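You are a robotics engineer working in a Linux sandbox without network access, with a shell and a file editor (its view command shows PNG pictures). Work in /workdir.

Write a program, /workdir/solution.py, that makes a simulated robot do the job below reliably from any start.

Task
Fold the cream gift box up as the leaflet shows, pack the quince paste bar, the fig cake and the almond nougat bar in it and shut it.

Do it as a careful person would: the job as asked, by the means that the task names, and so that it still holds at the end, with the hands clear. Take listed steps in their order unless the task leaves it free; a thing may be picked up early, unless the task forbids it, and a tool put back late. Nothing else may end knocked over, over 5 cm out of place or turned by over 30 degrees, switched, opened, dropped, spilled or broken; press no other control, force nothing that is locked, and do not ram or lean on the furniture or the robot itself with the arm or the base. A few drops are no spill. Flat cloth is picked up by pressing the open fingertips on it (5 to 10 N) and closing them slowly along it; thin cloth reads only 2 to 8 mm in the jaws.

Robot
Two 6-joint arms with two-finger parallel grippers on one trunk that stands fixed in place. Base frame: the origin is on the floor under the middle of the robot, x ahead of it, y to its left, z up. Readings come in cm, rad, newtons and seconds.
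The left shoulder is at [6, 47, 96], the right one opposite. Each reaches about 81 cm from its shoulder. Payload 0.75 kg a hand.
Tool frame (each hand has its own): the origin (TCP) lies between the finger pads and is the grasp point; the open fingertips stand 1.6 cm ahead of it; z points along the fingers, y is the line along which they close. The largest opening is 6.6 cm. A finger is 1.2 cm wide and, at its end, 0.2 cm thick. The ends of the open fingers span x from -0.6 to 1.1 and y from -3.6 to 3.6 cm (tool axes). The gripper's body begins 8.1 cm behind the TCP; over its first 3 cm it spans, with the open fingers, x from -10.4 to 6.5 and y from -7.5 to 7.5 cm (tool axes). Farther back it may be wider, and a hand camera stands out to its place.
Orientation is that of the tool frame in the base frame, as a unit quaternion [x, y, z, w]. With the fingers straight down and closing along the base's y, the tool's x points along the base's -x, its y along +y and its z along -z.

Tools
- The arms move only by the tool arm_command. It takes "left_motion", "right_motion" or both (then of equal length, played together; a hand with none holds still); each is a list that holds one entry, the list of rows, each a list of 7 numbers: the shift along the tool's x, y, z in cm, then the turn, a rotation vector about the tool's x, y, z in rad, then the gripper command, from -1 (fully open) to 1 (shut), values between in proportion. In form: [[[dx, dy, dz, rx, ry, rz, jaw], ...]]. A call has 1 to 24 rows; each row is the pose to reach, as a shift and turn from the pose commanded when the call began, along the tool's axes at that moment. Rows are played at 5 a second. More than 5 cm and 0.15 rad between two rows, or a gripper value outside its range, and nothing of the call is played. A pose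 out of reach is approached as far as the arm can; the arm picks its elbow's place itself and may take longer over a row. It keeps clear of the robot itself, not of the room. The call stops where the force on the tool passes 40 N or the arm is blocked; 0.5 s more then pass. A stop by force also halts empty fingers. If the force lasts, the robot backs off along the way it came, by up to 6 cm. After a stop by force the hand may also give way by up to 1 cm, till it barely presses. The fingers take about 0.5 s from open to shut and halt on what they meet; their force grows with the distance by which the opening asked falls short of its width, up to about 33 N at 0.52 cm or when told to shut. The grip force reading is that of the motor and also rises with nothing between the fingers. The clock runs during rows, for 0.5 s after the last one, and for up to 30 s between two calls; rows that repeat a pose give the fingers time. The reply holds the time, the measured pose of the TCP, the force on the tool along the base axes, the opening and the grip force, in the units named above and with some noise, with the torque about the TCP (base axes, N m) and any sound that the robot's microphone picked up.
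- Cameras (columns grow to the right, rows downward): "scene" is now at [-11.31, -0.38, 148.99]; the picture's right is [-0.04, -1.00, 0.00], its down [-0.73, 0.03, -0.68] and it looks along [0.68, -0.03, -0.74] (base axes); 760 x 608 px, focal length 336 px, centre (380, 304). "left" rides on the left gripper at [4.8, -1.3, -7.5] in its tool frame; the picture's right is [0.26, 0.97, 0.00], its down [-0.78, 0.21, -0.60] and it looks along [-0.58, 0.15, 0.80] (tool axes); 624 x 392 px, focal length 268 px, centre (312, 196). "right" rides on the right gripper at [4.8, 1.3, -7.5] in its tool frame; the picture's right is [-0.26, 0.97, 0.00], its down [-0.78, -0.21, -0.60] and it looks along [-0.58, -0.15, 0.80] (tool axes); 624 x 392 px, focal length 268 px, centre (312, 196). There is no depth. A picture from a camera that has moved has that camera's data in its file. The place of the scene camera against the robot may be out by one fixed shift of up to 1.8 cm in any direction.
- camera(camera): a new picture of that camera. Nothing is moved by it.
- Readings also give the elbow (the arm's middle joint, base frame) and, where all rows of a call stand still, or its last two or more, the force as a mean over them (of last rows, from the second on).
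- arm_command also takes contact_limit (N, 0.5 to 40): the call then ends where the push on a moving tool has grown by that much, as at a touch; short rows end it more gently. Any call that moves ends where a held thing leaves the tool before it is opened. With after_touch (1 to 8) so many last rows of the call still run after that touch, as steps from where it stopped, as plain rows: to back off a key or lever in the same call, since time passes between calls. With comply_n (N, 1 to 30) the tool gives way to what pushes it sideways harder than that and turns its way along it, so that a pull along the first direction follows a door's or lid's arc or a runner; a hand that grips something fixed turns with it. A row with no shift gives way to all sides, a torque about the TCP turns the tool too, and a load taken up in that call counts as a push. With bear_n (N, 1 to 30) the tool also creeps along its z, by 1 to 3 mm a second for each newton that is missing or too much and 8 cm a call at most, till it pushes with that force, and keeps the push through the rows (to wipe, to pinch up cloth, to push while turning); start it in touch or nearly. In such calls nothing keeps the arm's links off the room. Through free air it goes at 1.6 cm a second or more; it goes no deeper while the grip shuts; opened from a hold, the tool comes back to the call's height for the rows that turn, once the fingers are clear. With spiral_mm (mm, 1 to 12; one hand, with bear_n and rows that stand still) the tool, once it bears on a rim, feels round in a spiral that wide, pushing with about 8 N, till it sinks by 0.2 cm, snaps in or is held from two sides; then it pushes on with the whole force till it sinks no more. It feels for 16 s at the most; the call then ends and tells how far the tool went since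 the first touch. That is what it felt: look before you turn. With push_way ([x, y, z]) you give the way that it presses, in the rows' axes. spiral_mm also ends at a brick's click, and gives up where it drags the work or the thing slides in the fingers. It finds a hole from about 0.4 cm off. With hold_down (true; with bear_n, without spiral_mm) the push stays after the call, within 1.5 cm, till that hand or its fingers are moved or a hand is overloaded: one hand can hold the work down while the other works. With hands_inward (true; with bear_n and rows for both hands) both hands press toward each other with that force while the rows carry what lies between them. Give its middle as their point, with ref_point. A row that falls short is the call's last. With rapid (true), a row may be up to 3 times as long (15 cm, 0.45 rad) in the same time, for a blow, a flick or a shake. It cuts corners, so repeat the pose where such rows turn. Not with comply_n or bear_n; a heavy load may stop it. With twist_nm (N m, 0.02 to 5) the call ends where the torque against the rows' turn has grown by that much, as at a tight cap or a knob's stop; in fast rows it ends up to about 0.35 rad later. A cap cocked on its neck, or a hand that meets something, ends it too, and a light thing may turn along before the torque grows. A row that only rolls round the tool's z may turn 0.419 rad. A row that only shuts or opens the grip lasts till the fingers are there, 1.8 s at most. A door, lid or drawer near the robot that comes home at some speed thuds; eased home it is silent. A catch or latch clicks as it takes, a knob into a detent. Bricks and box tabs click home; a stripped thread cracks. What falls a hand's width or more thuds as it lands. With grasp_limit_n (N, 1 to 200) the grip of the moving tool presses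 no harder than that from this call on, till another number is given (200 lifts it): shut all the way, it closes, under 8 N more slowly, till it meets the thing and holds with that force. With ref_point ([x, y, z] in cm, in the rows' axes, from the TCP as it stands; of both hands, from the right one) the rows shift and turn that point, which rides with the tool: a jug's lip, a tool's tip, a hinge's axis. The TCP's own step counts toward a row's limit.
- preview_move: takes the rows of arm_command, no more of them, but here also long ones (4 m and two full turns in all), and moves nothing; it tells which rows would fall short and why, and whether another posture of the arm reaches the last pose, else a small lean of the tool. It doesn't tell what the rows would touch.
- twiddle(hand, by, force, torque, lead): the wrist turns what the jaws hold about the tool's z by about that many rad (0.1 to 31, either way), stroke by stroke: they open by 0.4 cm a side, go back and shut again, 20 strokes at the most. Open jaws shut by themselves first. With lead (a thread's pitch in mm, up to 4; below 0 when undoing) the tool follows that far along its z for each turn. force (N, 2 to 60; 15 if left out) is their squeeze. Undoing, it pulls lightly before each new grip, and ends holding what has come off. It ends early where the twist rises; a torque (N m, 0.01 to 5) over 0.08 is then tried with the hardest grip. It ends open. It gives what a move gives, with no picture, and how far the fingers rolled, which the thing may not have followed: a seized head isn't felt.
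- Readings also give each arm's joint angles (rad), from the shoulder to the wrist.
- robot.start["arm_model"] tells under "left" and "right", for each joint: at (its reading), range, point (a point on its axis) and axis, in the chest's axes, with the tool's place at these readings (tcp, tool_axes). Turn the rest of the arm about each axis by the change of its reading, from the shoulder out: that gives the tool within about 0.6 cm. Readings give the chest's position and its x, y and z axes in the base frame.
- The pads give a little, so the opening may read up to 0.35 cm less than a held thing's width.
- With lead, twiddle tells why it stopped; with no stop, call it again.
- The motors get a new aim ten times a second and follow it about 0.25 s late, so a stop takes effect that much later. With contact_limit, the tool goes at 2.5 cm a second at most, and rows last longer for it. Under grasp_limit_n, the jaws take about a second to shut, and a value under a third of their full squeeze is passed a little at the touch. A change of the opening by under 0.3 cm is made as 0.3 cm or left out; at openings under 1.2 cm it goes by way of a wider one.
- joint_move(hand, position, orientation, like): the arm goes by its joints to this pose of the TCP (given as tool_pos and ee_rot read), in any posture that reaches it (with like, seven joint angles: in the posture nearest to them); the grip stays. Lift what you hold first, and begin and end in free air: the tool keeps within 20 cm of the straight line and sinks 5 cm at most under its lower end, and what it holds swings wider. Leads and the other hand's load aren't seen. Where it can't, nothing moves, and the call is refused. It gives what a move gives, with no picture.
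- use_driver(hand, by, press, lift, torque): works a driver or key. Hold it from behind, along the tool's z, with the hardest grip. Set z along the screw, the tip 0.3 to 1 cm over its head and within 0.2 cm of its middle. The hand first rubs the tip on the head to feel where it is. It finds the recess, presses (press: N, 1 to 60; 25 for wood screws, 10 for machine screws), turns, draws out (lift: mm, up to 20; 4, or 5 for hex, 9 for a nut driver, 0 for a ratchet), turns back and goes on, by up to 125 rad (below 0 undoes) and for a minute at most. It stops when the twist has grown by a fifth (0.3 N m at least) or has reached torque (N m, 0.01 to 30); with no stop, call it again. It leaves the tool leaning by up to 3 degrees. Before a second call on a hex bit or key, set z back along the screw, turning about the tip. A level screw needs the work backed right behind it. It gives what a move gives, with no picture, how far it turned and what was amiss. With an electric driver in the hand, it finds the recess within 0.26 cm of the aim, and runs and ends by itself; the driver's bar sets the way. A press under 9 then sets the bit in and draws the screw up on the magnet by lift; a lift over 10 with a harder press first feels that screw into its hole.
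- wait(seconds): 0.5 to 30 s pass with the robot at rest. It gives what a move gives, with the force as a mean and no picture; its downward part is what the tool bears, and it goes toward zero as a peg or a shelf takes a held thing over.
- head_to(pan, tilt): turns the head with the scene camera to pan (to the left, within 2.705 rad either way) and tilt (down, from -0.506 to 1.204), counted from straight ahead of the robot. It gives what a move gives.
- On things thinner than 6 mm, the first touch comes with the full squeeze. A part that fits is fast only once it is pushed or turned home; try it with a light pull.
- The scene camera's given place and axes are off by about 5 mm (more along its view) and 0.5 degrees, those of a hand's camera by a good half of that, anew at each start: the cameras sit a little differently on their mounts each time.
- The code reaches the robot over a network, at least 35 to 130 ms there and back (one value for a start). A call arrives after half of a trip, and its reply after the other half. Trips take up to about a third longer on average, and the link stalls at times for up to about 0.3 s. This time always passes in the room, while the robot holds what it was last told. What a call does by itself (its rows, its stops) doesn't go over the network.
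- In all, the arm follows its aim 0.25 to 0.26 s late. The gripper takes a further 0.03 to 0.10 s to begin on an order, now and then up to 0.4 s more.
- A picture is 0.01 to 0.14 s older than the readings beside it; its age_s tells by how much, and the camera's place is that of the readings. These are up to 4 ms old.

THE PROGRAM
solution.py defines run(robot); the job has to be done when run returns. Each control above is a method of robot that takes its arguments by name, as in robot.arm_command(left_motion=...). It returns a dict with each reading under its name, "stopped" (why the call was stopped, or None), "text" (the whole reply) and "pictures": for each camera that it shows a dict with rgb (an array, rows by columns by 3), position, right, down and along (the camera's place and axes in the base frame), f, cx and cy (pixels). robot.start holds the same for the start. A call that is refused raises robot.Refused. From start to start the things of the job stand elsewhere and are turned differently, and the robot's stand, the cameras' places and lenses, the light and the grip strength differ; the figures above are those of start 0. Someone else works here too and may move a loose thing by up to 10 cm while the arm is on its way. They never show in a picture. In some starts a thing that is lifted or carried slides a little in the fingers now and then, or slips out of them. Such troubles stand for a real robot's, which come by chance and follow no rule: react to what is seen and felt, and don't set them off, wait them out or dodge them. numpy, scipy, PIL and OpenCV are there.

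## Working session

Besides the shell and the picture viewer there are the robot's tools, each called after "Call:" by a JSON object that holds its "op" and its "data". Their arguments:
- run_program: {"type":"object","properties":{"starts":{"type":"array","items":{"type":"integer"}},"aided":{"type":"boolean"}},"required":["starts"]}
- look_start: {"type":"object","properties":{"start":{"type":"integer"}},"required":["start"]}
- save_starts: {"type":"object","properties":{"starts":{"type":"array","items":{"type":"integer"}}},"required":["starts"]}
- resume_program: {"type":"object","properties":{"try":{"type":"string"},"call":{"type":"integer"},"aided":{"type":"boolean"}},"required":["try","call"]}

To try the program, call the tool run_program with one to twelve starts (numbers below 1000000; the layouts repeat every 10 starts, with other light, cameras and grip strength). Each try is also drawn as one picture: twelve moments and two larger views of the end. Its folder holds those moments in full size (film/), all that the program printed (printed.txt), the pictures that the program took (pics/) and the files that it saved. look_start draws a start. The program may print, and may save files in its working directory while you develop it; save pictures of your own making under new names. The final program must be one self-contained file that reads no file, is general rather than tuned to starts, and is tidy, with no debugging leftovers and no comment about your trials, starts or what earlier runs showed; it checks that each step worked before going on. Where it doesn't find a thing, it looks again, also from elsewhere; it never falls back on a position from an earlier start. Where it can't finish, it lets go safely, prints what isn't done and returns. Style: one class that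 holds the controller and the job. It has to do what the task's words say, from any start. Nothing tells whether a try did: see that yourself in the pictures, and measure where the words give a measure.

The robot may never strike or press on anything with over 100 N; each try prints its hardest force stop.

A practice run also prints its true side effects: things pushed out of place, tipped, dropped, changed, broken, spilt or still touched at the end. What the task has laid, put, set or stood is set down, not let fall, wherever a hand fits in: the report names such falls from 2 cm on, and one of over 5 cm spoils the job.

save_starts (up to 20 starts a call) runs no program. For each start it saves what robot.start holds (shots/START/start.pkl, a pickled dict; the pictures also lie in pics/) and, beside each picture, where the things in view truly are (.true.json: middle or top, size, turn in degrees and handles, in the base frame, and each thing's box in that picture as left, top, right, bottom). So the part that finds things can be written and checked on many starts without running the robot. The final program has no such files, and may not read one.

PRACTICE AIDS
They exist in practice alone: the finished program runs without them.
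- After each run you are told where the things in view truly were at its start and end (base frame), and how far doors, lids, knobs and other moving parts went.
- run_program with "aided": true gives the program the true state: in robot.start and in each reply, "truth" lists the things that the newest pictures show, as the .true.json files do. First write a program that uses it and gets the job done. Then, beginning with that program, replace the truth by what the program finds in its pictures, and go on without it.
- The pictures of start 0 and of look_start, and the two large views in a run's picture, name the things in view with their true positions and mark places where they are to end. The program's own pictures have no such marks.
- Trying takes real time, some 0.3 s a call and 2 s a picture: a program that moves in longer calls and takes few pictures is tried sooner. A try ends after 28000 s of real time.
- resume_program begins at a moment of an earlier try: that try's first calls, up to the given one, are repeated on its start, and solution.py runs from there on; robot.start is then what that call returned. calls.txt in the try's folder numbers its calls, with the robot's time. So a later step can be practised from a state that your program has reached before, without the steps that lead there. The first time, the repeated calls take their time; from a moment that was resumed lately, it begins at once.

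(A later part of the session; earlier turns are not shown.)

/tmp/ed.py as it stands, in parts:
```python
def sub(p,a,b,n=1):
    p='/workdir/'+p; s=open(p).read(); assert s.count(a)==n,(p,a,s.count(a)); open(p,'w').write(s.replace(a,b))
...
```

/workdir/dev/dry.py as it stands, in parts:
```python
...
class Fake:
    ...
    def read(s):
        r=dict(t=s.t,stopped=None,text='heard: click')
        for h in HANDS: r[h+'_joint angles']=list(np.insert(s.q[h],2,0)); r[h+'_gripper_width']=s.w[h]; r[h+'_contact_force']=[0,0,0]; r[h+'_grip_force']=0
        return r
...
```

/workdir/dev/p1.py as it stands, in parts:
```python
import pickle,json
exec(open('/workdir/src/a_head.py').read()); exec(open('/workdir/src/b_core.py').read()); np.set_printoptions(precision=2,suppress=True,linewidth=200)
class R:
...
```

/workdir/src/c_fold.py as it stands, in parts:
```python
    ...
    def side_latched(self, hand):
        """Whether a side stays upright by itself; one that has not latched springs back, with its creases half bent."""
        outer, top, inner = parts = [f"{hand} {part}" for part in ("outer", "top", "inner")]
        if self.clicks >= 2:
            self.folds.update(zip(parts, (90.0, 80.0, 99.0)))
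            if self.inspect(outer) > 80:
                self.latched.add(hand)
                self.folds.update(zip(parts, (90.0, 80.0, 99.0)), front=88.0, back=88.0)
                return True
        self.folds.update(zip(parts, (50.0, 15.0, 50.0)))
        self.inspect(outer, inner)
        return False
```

```bash
cd /workdir && cat src/d_pack.py src/e_shut.py
```

```text
    # ----------------------------------------------------------------------------------- packets

    def see_packet(self, name, view, near=(42.0, 0.0), span=58.0):
        """The packet's x, y and yaw, or None."""
        pose, top = self.camera_pose(view), self.origin[2] + PACKET[2]
        score, place = match_packet(view, pose, name, np.array([*near[:2], top]), span, 0.5, range(0, 180, 15), self.far)
        if score > 0.8:
            score, place = match_packet(view, pose, name, np.array([*place[:2], top]), 1.0, 0.1,
                                        place[2] + np.arange(-15, 16, 1.5), self.far)
        return place if score > 1.0 else None

    def find_packets(self, names):
        """Finds these packets on the table with the scene camera; for one that is hidden, the hands go and look as well."""
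        found = {}
        for spot in (None, (27, -42), (38, -22), (48, -36), (24, -26)):
            if spot:
                self.fly({hand: (*self.room_pose(hand, (*spot, 25), -165, 80), OPEN) for hand in HANDS})
            for camera in ("scene", *HANDS) if spot else ("scene",):
                view = self.take(camera)
                places = {name: self.see_packet(name, view) for name in names if name not in found}
                found.update({name: place for name, place in places.items() if place is not None})
                if len(found) == len(names):
                    return found
        raise Failure(" and ".join(f"the {name}" for name in names if name not in found) + " cannot be found")

    def look_into_box(self):
        """The u of each packet whose wrapper shows in the opening of the box."""
        self.park()
        view = self.take("scene")
        self.locate(view)
        u, v = np.mgrid[-9:9:0.2, -5:5:0.2]
        seen = colours(view, self.box_camera(view), np.dstack([u, v, 0 * u + 5.3]))
        return {name: u[mask].mean() for name in WRAPPERS if (mask := has_hue(name, *seen)).mean() > 0.012}

    def clear_of_leaflet(self, tip, axes):
        x, y, _ = (tip + (HAND_CORNERS - TIP) @ axes.T).T
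        return not ((x > self.far - 1.5) & (abs(y) < 30)).any()

    def can_take(self, hand, way):
        """Whether the arm can come down to the first of these (tip, axes), pass through them all and rise from the last."""
        try:
            q = np.array([[inverse(hand, tip + [dx, 0, z], axes) for tip, axes in way] for dx, z in ((-0.4, 0), (-0.4, 10), (0.6, 10))])
        except OutOfReach:
            return False
        return (abs(np.diff(q, axis=1)).max() < 1.0 and abs(q[..., 5]).max() < 2.8 and q[..., 1].max() < 1.12
                and q[..., 4].min() > 0.25 and all(self.clear_of_leaflet(*pose) for pose in way)
                and self.can_follow(hand, [q[1, 0], *q[0], q[1, -1]]))

    def plan_carry(self, hand, place, target, holds, onward=()):
        """Waypoints from the packet's place to the target, with the first of these holds that the arm can keep.

        The arm must also be able to go on from over the target to the points in onward.
        """
        least = wrap(target[2] - place[2], 180)
        for hold, turn in itertools.product(holds, (least, least - np.copysign(180, least))):
            start, end = (np.array([*point[:2], self.origin[2] + grasp_height(hold)]) for point in (place, target))
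            way = [(start + part * (end - start) + 2.5 * UP, rz(target[2] - (1 - part) * turn) @ hold)
                   for part in np.linspace(0, 1, 6)]
            way = [(start, way[0][1]), *way, (end, way[-1][1])]
            if self.can_take(hand, way[:-1] + [(point, way[-1][1]) for point in onward or [end]]):
                return way
        return None

    def rake(self, hand, name, place):
        """Draws a packet that no grip can reach some way toward the middle of the hand's room, with both fingertips behind it."""
        wanted = np.degrees(np.arctan2(np.copysign(36, place[1]) - place[1], 42 - place[0]))
        quarter = round((wanted - place[2]) / 90)
        heading = place[2] + 90 * quarter
        forth = rz(heading) @ [1, 0, 0]
        behind = np.array([*place[:2], self.origin[2] + 1.0]) - PACKET[quarter % 2] / 2 * forth
        for elevation, roll in itertools.product((70, 60, 50, 85, 100, 115, 130), (0, 180)):
            axes = lean(heading, elevation, roll)
            first, last = behind - 2.8 * forth, behind + 5.0 * forth
            if self.can_take(hand, [(first, axes), (last, axes)]):
                self.fly({hand: (first + 9.5 * UP, axes, 3.0)})
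                self.touch(hand, (first + 2 * UP,), step=2.0, settle=True)
                self.touch(hand, (first,), (last,), (last - 1.5 * forth,), step=0.8)
                self.move(hand, (last - 1.5 * forth + 9.5 * UP,), step=2.0)
                return
        raise Failure(f"the {name} is out of reach")

    def pick(self, hand, name, place, axes):
        """Looks at the packet from close by and takes it gently by its long sides; False if it is not there."""
        def over(height):
            return np.array([*place[:2], self.origin[2] + height])

        self.fly({hand: (over(10.5), axes, OPEN)})
        for _ in range(4):
            self.move(hand, (over(5), axes, OPEN), step=2.0, settle=True)
            seen = self.see_packet(name, self.take(hand), place, 7.0)
            if seen is None or abs(wrap(seen[2] - place[2], 180)) > 12:
                break
            axes, shift, place = rz(wrap(seen[2] - place[2], 180)) @ axes, np.hypot(*(seen - place)[:2]), seen
            if shift < 1.2:
                if (self.move(hand, (over(3), axes), (over(grasp_height(axes)),), step=1.0, settle=True)
                        and self.move(hand, (None, None, 0.0), hold=7, grasp_limit_n=3.5)
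                        and abs(self.width(hand) - PACKET[1]) < 0.7):
                    return True
                break
        self.move(hand, (None, None, OPEN), (forward(hand, self.goal[hand])[0] + 9 * UP,), grasp_limit_n=200)
        return False

    def carry(self, hand, name, place, way, over_box=()):
        """Takes a packet from its place along the way, and on over the box if that is still there, and sets it down.

        Returns False if it did not get there.
        """
        if not self.pick(hand, name, place, way[0][1]):
            return False
        lifted = forward(hand, self.goal[hand])[0] + way[1][0] - way[0][0]
        held = self.move(hand, (lifted,), *way[2:-1], step=2.0, settle=True) and self.width(hand) > PACKET[1] - 0.6
        if held and over_box and self.in_place():
            way = over_box
            held = self.move(hand, *way[:-1], step=2.0, settle=True) and self.width(hand) > PACKET[1] - 0.6
        held = (held and self.move(hand, (np.minimum(way[-2][0], way[-1][0] + 1.5 * UP),), step=1.0, settle=True)
                and self.move(hand, way[-1], step=0.5, hold=1))
        self.move(hand, (None, None, max(self.width(hand), PACKET[1]) + 0.6), hold=2)
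        self.move(hand, (forward(hand, self.goal[hand])[0] + 9 * UP,), step=2.0)
        self.move(hand, (None, None, OPEN), grasp_limit_n=200)
        return held

    def lay_aside(self, name, places, failures):
        """Carries a packet to a free spot at the side; after failures it tries other holds."""
        holds = [rz(flip) @ rx(tilt) @ ry(slant) @ FINGERS_DOWN
                 for tilt in (0, 7, -7) for slant in (0, 15, -15, 30, -30) for flip in (0, 180)]
        place = places[name]
        hand = "left" if place[1] > 0 else "right"
        spots = [np.array([x, *np.copysign((46, 50), place[1])]) for x in range(34, 57)]
        spot = min(spots, key=lambda spot: abs(spot[0] - place[0]) + 100 * sum(
            max(0, 11 - np.hypot(*(spot - places[other])[:2])) for other in places if other != name))
        way = self.plan_carry(hand, place, spot, holds[2 * failures:] + holds[:2 * failures])
        try:
            if way and failures % 3 < 2:
                return self.carry(hand, name, place, way)
            self.rake(hand, name, place)
        except Failure as trouble:
            print(f"laying the {name} aside: {trouble}")
            self.back_off()
        return failures % 3 < 2 and not way

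    def clear_room(self, names):
        """Lays these packets out of the way of the hands and of the blank, turned so that they can be carried into the box."""
        failures = dict.fromkeys(names, 0)
        for _ in range(12):
            places = self.find_packets(names)
            astray = [name for name, (x, y, yaw) in places.items()
                      if not (42 < abs(y) < 52 and 31 < x < 59 and abs(wrap(yaw - np.copysign(50, y), 180)) < 20)]
            if not astray:
                return places
            failures[astray[0]] += not self.lay_aside(astray[0], places, failures[astray[0]])
            self.park()
        raise Failure("the packets could not be laid out of the way")

    def pack(self):
        """Lays the packets side by side in the box."""
        for _ in range(9):
            packed = self.look_into_box()
            if len(packed) == len(WRAPPERS):
                return
            places = self.clear_room([name for name in WRAPPERS if name not in packed])
            name = max(places, key=lambda name: places[name][1])
            hand = "left" if places[name][1] > 0 else "right"
            slot = max(SLOTS, key=lambda u: min([3.0] + [abs(u - other) for other in packed.values()]))
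            hold = rz(-90) @ lean(-90, 75, 180)
            beside, inside = (self.at([u, v, grasp_height(hold)]) for u, v in ((HANDS[hand] * 23.0, 0.0), (slot, 0.35)))
            onward = [beside + 6.9 * UP, inside + 6.9 * UP, inside + CARD * UP]
            way = self.plan_carry(hand, places[name], np.array([*beside[:2], self.yaw + 90]), [hold], onward)
            if not way:
                raise Failure(f"the {name} cannot be carried into the box")
            self.carry(hand, name, places[name], way, [(point,) for point in onward])
            self.withdraw(hand, (16, -3, 2))
        raise Failure("the packets could not all be packed")

    # ---------------------------------------------------------------------------------- shutting

    def on_lid(self, hand, fold, point, axes, jaw=0.0, finger=(0, 0, 0), push=(0, 0, 0)):
        """A waypoint that rides on the lid: point and axes are counted from its hinge, with the lid upright."""
        return self.pose(hand, LID_HINGE + rx(fold) @ point, rx(fold) @ axes, jaw, rx(fold) @ finger, push)

    def on_tuck(self, lid, fold, jaw, back=0.0, push=(0, 0, 0)):
        """The right hand's waypoint with its jaws astride the tuck flap, or that far back from there."""
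        axes = rx(fold) @ lean(0, 24, 180)
        point = [4.8, -0.15, 11.17] + rx(fold) @ [0, 0, 1.9] - back * axes[:, 2]
        return self.on_lid("right", lid, point, axes, jaw, push=push)

    def hold_tuck(self):
        """Pinches the tuck flap, sets the lid upright by it and holds the box down."""
        lid, fold = self.folds["lid"], self.folds.get("tuck", 0.0)
        self.arrive({"right": self.on_tuck(lid, fold, 5.0, 8.0)})
        self.confirm()
        self.touch("right", self.on_tuck(lid, fold, 5.0), step=1.5, settle=True)
        self.move("right", self.on_tuck(lid, fold, 0.0), hold=3)
        self.note("pinched %.2f" % self.width("right"), "lid", "tuck")
        self.check_pinch("right")
        self.move("right", *[self.on_tuck(part * lid, part * fold, 0.0, push=-10 * (1 - part) * UP)
                             for part in np.linspace(1, 0, 7)], step=1.0)
        self.folds.update(lid=0.0, tuck=0.0)
        self.note("held", "lid", "tuck", "left wing")

    def on_flap(self, hand, crease, outward, axes, fold, radius, force=0.0):
        """The waypoint with the front finger on the back of a flap of the lid, and the other one behind the lid."""
        normal = cosd(fold) * FRONT - sind(fold) * outward
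        point = crease + radius * (cosd(fold) * outward + sind(fold) * FRONT) - 0.3 * normal
        return self.on_lid(hand, 0, point, axes, np.clip(1.2 - point[1], 0, OPEN), FRONT, force * normal)

    def fold_tuck(self):
        """Creases the pinched tuck flap far forward and lets go of it."""
        self.work("right", [self.on_tuck(0, fold, 0.0, push=3 * rx(fold) @ FRONT) for fold in range(0, 61, 10)], 1.0)
        self.note("60", "lid", "tuck")
        self.work("right", [self.on_tuck(0, fold, 0.0, push=3 * rx(fold) @ FRONT) for fold in range(70, 126, 11)], 1.0)
        self.note("125", "lid", "tuck")
        self.work("right", [self.on_tuck(0, fold, 0.0) for fold in range(115, 54, -15)], 1.0)
        self.move("right", self.on_tuck(0, 55, 3.0), self.on_tuck(0, 55, 3.0), self.on_tuck(0, 55, 3.0, 8.0), step=2.0)
        self.folds["tuck"] = 55.0
        self.note("rest", "lid", "tuck")

    def fold_wing(self, hand):
        """Pushes a wing forward from behind and keeps it pinched flat against the lid."""
        def at(fold, radius=3.0, force=0.0):
            return self.on_flap(hand, np.array([9.2, 0, 7.2]), np.array([1, 0, 0]), lean(0, 20, 180), fold, radius, force)

        self.arrive({hand: at(-18, 8.0)})
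        self.work(hand, [at(-30), at(-5)], 0.7)
        self.follow(hand, [at(fold, force=min(2 + fold / 20, 4.5)) for fold in range(10, 166, 14)])
        self.note("165", "lid", f"{hand} wing")
        self.work(hand, [self.on_wing(hand, 0, np.zeros(3))] * 4, 0.6)
        self.note("flat %.2f" % self.width(hand), "lid", f"{hand} wing", "tuck")
        self.check_pinch(hand, 2)
        self.folds[f"{hand} wing"] = 103.0
        self.move(hand, (None, None, None, -12 * UP))

    def let_go_lid(self, hand):
        """Opens the jaws that hold the lid's edge a little and draws them out to the side."""
        tip, axes = forward(hand, self.goal[hand])
        self.move(hand, *[(tip - back * axes[:, 2], axes, jaw, np.zeros(3))
                          for back, jaw in ((0, 1.8), (0, 1.8), (3, 2.2), (6, 3.0), (11, 3.0))], step=1.0)

    def on_wing(self, hand, fold, push):
        """The waypoint with a flat wing and the lid between the jaws."""
        return self.on_lid(hand, fold, [6.2, -0.15, 7.2], lean(0, 20, 180), push=push)

    def lower_lid(self):
        """Swings the lid half shut with both wings held flat, so that they come down inside the side walls."""
        self.move_both({hand: [self.on_wing(hand, fold, -8 * UP) for fold in range(0, 46, 5)] for hand in HANDS}, step=1.0)
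        self.folds["lid"] = 45.0
        self.note("half", "lid", "tuck")
        self.let_go_lid("right")
        self.note("right out", "lid", "right wing")

    def tuck_in(self):
        """The left hand lowers the lid while the right one holds the tuck flap in, so that it passes behind the front wall."""
        axes = lean(-85, 47)

        def behind(lid, fold, radius=3.2, force=0.0):
            normal = rx(lid + fold) @ FRONT
            point = LID_HINGE + rx(lid) @ [-3.0, 0, 11.17] + rx(lid + fold) @ [0, 0.45, radius]
            return self.pose("right", point, axes, push=force * normal)

        def on_top(lid, above=0.0, force=0.0):
            return self.pose("right", LID_HINGE + rx(lid) @ [0, 0.5 + above, 9.6], axes, push=-force * UP)

        def both(steps):
            self.move_both({"right": [behind(lid, fold, np.interp(lid, (60, 71), (3.2, 2.6)), 7) for lid, fold in steps],
                            "left": [self.on_wing("left", lid, -5 * UP - 5 * rx(lid + fold) @ FRONT) for lid, fold in steps]},
                           step=9.0)

        self.arrive({"right": behind(45, 15, 5.5)})
        self.move("right", behind(45, 30, 3.6), behind(45, 50), step=0.8)
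        self.note("touch", "lid", "tuck")
        both([(45, fold) for fold in range(55, 121, 5)])
        self.note("bent", "lid", "tuck")
        both([(lid, 120) for lid in range(47, 62, 2)])
        self.note("61", "lid", "tuck")
        both([(lid, 120) for lid in range(62, 71)])
        self.note("70", "lid", "tuck")
        self.move_both({"right": [behind(70, 100, 2.4), behind(70, 65, 2.2), behind(70, 10, 2.0), on_top(70, 1.8), on_top(70)],
                        "left": [self.on_wing("left", 70, -5 * UP)]}, step=0.8)
        self.note("on top", "lid", "tuck")
        self.let_go_lid("left")
        self.note("left out", "lid", "tuck", "left wing")
        self.move("right", on_top(80, force=4), on_top(90, force=4), step=0.4)
        self.note("90", "lid", "tuck")
        self.move("right", on_top(90, force=18), hold=2)
        self.note("home", "lid", "tuck")
        self.withdraw("right", (0, 0, 3), (0, 0, 6))
        self.folds.update({"lid": 90.0, "tuck": 90.0, "left wing": 90.0})
        self.note("free", "lid", "tuck", "left wing", "right wing")

    def shut(self):
        self.hold_tuck()
        self.fold_wing("left")
        self.fold_tuck()
        self.fold_wing("right")
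        self.lower_lid()
        self.mark("half")
        self.tuck_in()
        self.withdraw("left", (4, 0, 8))

    def is_shut(self):
        self.inspect("lid", "tuck")
        return self.folds["lid"] > 83 and self.folds["tuck"] > 76
```

```bash
cd /workdir && cat src/f_job.py src/z_dev.py; cat dev/logs.sh dev/d.sh
```

```text
    # --------------------------------------------------------------------------------------- job

    def back_off(self):
        """Lets go of whatever the hands touch and draws them back along their fingers, then upward."""
        paths = {}
        for hand in HANDS:
            self.resync(hand)
            tip, axes = self.where(hand)
            jaw = min(self.width(hand) + 1.5, OPEN)
            for back in (8, 5, 2, 0):
                try:
                    paths[hand] = self.rows(hand, [(tip, axes, jaw), (tip,), (tip - back * axes[:, 2],),
                                                   (tip - back * axes[:, 2] + back * UP,)], 1.5)
                    break
                except OutOfReach:
                    continue
        self.play(paths, grasp_limit_n=200)

    def recentre(self, slack):
        """Brings the box back to its place if it has been pushed more than this far from there."""
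        origin, yaw = self.work_place()
        if np.linalg.norm(self.origin - origin) > slack or abs(wrap(self.yaw - yaw)) > 3 * slack:
            if self.folds.get("front", 0) > 22:
                self.release_front("right", self.pinch_front("right"))
                self.inspect("front")
            else:
                self.park()
                self.place_blank()

    def achieve(self, goal, step, check):
        """Does a step, and repeats it until the check finds that it has worked."""
        for _ in range(4):
            try:
                step()
            except Failure as trouble:
                print(f"{goal}: {trouble}")
                self.back_off()
            if check():
                return
        raise Failure(f"{goal} did not work")

    def on_box(self, goal, step, check, slack=2.2):
        self.achieve(goal, lambda: self.recentre(slack) or step(), check)

    def fold_up(self):
        self.on_box("raising the front wall", self.raise_front, lambda: self.inspect("front") > 22)
        self.on_box("folding the front wall", self.fold_front, lambda: self.inspect("front") > 54, slack=7.0)
        self.on_box("raising the back wall", self.raise_back, lambda: self.inspect("back") > 32)
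        self.on_box("folding the back wall", self.fold_back, lambda: self.inspect("back") > 62)
        for hand in HANDS:
            self.on_box(f"folding the {hand} ears", lambda: self.fold_ears(hand),
                        lambda: self.inspect(f"{hand} front ear", f"{hand} back ear") > 55, slack=1.5)
        for hand in HANDS:
            self.on_box(f"raising the {hand} side", lambda: self.raise_side(hand), lambda: self.inspect(f"{hand} outer") > 28)
        for hand in HANDS:
            self.on_box(f"latching the {hand} side", lambda: self.close_side(hand), lambda: self.side_latched(hand))

    def do_job(self):
        self.achieve("laying out the work", self.prepare, lambda: self.ready)
        self.fold_up()
        self.on_box("packing", self.pack, lambda: len(self.look_into_box()) == len(WRAPPERS))
        self.folds["tuck"] = 0.0
        self.inspect("lid")
        self.on_box("shutting", self.shut, self.is_shut)
        self.park()


import os, pickle, base64, time, traceback
np.set_printoptions(precision=2,suppress=True,linewidth=200)
def short(n): return n.replace('right ','R').replace('left ','L').replace('front ear','fe').replace('back ear','be')
class Counter:
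    def __init__(s,r,n): s.r=r; s.n=n; s.start=r.start; s.Refused=r.Refused; s.T={}; s.seen=[]; s.fresh=set(); s.f=open('log.txt','w'); s.note(r.start)
    def note(s,r):
        if r.get('truth') and r.get('pictures'):
            s.seen=[]
            for t in r['truth']:
                n=t['name'].replace('cream gift box ','').replace('cream gift box','box').replace(' wall','').replace('lid wing','wing').replace(' flap',''); s.T[n]=t; s.seen.append(n); s.fresh.add(n)
    def __getattr__(s,k):
        def f(**kw):
            s.n+=1; r=getattr(s.r,k)(**kw)
            if k=='preview_move': return r
            if k!='camera': s.fresh=set()
            s.note(r)
            extra=[l for l in r.get('text','').split('\n') if l.strip() and not l.startswith(('stops so','t:','left_','right_','chest','head','left joints','right joints','truth'))]
            if k!='camera' and (extra or r.get('stopped')): print(f'   #{s.n} TEXT',str(extra)[:300],file=s.f); s.f.flush()
            return r
        return f
class Dev(BoxPacker):
    def log(s,*a): print(f"#{s.robot.n} {s.reading['t']:.0f}s",*a,file=s.robot.f); s.robot.f.flush()
    def mark(s,name):
        name=name.replace('the ','').replace(' ','_')
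        while os.path.exists(f'state_{name}.pkl') and not getattr(s,'dry',0): name+='+'
        st={k:v for k,v in s.__dict__.items() if k not in('robot','reading','dry','VERB','note') and not callable(v)}
        pickle.dump((s.robot.n,st),open(f'state_{name}.pkl','wb')); s.log('MARK',name)
    def truth(s,tag='',cam='scene',take=True):
        if take: s.take(cam)
        T=s.robot.T
        if 'box' in T:
            b=T['box']; s.log('TRUE',tag,b['centre'],b['yaw'],b['tilt'],{n:round(T[n]['now']) for n in s.robot.seen if 'now' in T[n] and abs(T[n]['now'])>1.5})
    def note(s,tag,*names,cams=('scene',)):
        for c in cams: s.robot.camera(camera=c)
        T=s.robot.T
        def derive():
            b=T.get('box',{})
            for w,sg in (('front',-1),('back',1)):
                if w in s.robot.fresh or not b or b['centre']==0: continue
                es=[]
                for h in HANDS:
                    n=f'{h} {w} ear'
                    if n in s.robot.fresh:
                        v=sg*(rz(-b['yaw'])@(np.array(T[n]['centre'])-b['centre']))[1]-5.75; bb=2.75*sind(T[n]['now'])
                        es.append(np.degrees(np.arccos(np.clip(v/np.hypot(2.68,bb),-1,1))-np.arctan2(bb,2.68)))
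                if es: T[w]={'now':np.mean(es)+0.0,'derived':1}; s.robot.fresh.add(w)
        for c in HANDS:
            if any(n not in s.robot.fresh for n in names): derive()
            if any(n not in s.robot.fresh for n in names): s.robot.camera(camera=c)
        derive(); b=T.get('box',{})
        s.log('  ',tag,' '.join(short(n)+':'+(('~' if 'derived' in T[n] else '')+str(round(T[n]['now'])) if n in s.robot.fresh else '?') for n in names),'box',b.get('centre'),b.get('yaw'),*(['tilt',b['tilt']] if b.get('tilt') else []),'F',np.int32(rz(-s.yaw)@s.reading['left_contact_force']),np.int32(rz(-s.yaw)@s.reading['right_contact_force']))
    def keep(s,views,names):
        if getattr(s,'dry',0): return
        st={k:s.__dict__[k] for k in('origin','yaw','folds','offset','mount_error','far','table')}
        pickle.dump(([{k:(np.uint8(v.clip(0,255)) if k in('red','green','blue','card','wood') else v) for k,v in w.items() if k!='slopes'} for w in views],names,st,{n:s.robot.T[n] for n in s.robot.fresh}),open(f'insp_{s.robot.n}.pkl','wb'))
    def inspect(s,*names): r=super().inspect(*names); s.report('INSPECT',names+('front','back')); return r
    def achieve(s,goal,step,check):
        done=s.__dict__.setdefault('done',[])
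        if goal in done: return
        def chk():
            ok=check()
            if ok: done.append(goal)
            s.mark(goal+('' if ok else ' failed')); return ok
        super().achieve(goal,step,chk)
    def report(s,tag,free):
        T=s.robot.T; b=T.get('box')
        if b and b['centre']!=0: s.log('  ',tag,'at',s.origin[:2].round(1),'err',s.origin[:2]-b['centre'][:2],round(s.yaw-b['yaw'],1),' '.join(f"{short(k)}:{s.folds.get(k,0):.0f}/{round(T[k]['now']) if k in s.robot.fresh else '?'}" for k in s.folds if k in free or k in s.robot.fresh and abs(T[k]['now']-s.folds[k])>7))
    VERB=False; DATA=[]
    def play(s,paths,**k):
        ok=super().play(paths,**k)
        for h in paths: s.DATA.append((h,s.aim[h].copy(),s.joints(h),s.reading[h+'_contact_force'],s.reading.get(h+'_torque'),s.push[h]))
        return ok
    def work(s,h,*a,**k):
        super().work(h,*a,**k)
        if s.VERB:
            t,R=s.where(h); g,G=forward(h,s.goal[h]); B=rz(-s.yaw)
            s.log('      w goal',B@(g-s.origin),'err',B@(t-g),'rot',np.round(B@np.degrees(to_rotvec(R@G.T)),1),'push',np.round(B@s.push[h]),'F',np.round(B@s.reading[h+'_contact_force']),'holder err',B@(s.where(OTHER[h])[0]-forward(OTHER[h],s.goal[OTHER[h]])[0]),np.round(B@s.reading[OTHER[h]+'_contact_force']))
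    def see_packet(s,name,view,*a):
        p=super().see_packet(name,view,*a); t=s.robot.T.get(name)
        if p is None: s.log('   see',name[:3],view['camera'],'None',t and t['centre'])
        elif t and a: s.log('   see',name[:3],view['camera'],'err',p[:2]-t['centre'][:2],round(wrap(p[2]-t['yaw'],180),1))
        return p
    def pick(s,hand,name,*a):
        ok=super().pick(hand,name,*a); s.log('pick',name[:3],ok,'width',s.width(hand),'grip',s.reading.get(hand+'_grip_force')); return ok
    def in_place(s):
        ok=super().in_place()
        if not ok: s.truth('MOVED bare %.2f'%s.bare,take=False)
        elif s.bare>0.06: s.log('   confirm bare %.2f'%s.bare)
        return ok
    def look_into_box(s):
        r=super().look_into_box(); s.log('   in box',{k[:3]:round(v,1) for k,v in r.items()}); return r
    def carry(s,hand,name,place,way,*a):
        ok=super().carry(hand,name,place,way,*a); s.robot.camera(camera='scene'); t=s.robot.T.get(name,{}); s.log('carry',name[:3],ok,place,'->',way[-1][0][:2],'tilt %.0f slant %.0f lift %.1f'%(*np.degrees(np.arcsin(way[0][1][2,[1,0]])),(way[1][0]-way[0][0])[2]),'true',t.get('centre'),t.get('yaw'),t.get('tilt')); return ok
    def tipbox(s,h): return rz(-s.yaw)@(s.where(h)[0]-s.origin)
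    def calibrate(s):
        t=time.process_time(); fit=super().calibrate()
        s.log('CAL n',{c:sum(x['camera']==c for x in s.sightings) for c in s.mount_error},'chi %.2f max %.1f'%(np.sqrt(np.mean(fit.fun[30:]**2)),abs(fit.fun).max()),'box',s.origin,round(s.yaw,1),'cpu %.1f'%(time.process_time()-t))
        s.truth('cal',take=False)
    def drag(s,points,middle,turn):
        s.log('DRAG from',s.origin[:2],round(s.yaw),'turn %.0f'%turn,'to',middle[:2],{h:p[:2].tolist() for h,p in points.items()},'far',s.far); super().drag(points,middle,turn)
def run(robot):
    n,st=pickle.loads(base64.b64decode(STATE)) if STATE else (0,{})
    b=Dev(Counter(robot,n)); b.__dict__.update(st); b.VERB=False
    b.__dict__.setdefault('latched',set())
    import builtins; globals()['print']=lambda *a,**k: builtins.print(*a,**k) if k else b.log('PRINT',*a)
    try: script(b)
    except Exception: b.log('FAILED',traceback.format_exc()[-700:])
# usage: logs.sh [prefix] [grep pattern]
p=${1:-$(ls /workdir/runs | tail -1 | cut -c1-3)}; [ "$p" = "-" ] && p=$(ls /workdir/runs | tail -1 | cut -c1-3)
for d in /workdir/runs/${p}_*; do echo "== $(basename $d)"; grep -E "${2:-.}" $d/log.txt | cut -c1-260; done
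# dry run summary: worst clearance per function
python3 dev/dry.py 2>&1 | python3 -c "
import sys,re,collections
W=collections.OrderedDict()
for l in sys.stdin:
    if not l.startswith('#'): print(l.rstrip()[:200]); continue
    p=l.split(); fn=p[1].replace('<lambda>/','')
    for t in p[3:]:
        pass
    for m in re.finditer(r'(\S+\|[a-zA-Z. 0-9]+):(\S+?)@',' '.join(p[3:])):
        k,v=m.group(1),m.group(2); d=W.setdefault(fn,{})
        try: v=float(v); d[k]=min(v,d.get(k,9))
        except ValueError: d[k]=v
for f,d in W.items(): print(f,' '.join(f'{k}:{v}' for k,v in d.items())[:220])
"; grep -E "PRINT|FAILED" /tmp/dry/log.txt
```

```bash
cd /workdir && cat > /tmp/e1.py <<'EOF'
exec(open('/tmp/ed.py').read())
import re
p='/workdir/src/c_fold.py'; s=open(p).read()
s=s.replace("(90.0, 80.0, 99.0)","(90.0, 92.0, 87.0)")
open(p,'w').write(s)
p='/workdir/src/b_core.py'; s=open(p).read()
s=re.sub(r"NIP = .*\n","",s)
open(p,'w').write(s)
EOF
python3 /tmp/e1.py; cat /tmp/ed.py; python3 dev/mk.py dev/full.py; cp -r src /tmp/src_083; grep -n NIP solution.py
```

```text
def sub(p,a,b,n=1):
    p='/workdir/'+p; s=open(p).read(); assert s.count(a)==n,(p,a,s.count(a)); open(p,'w').write(s.replace(a,b))
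def between(p,a,b,new):
    p='/workdir/'+p; s=open(p).read(); i=s.index(a); j=s.index(b,i) if b else len(s); open(p,'w').write(s[:i]+new+s[j:])
```

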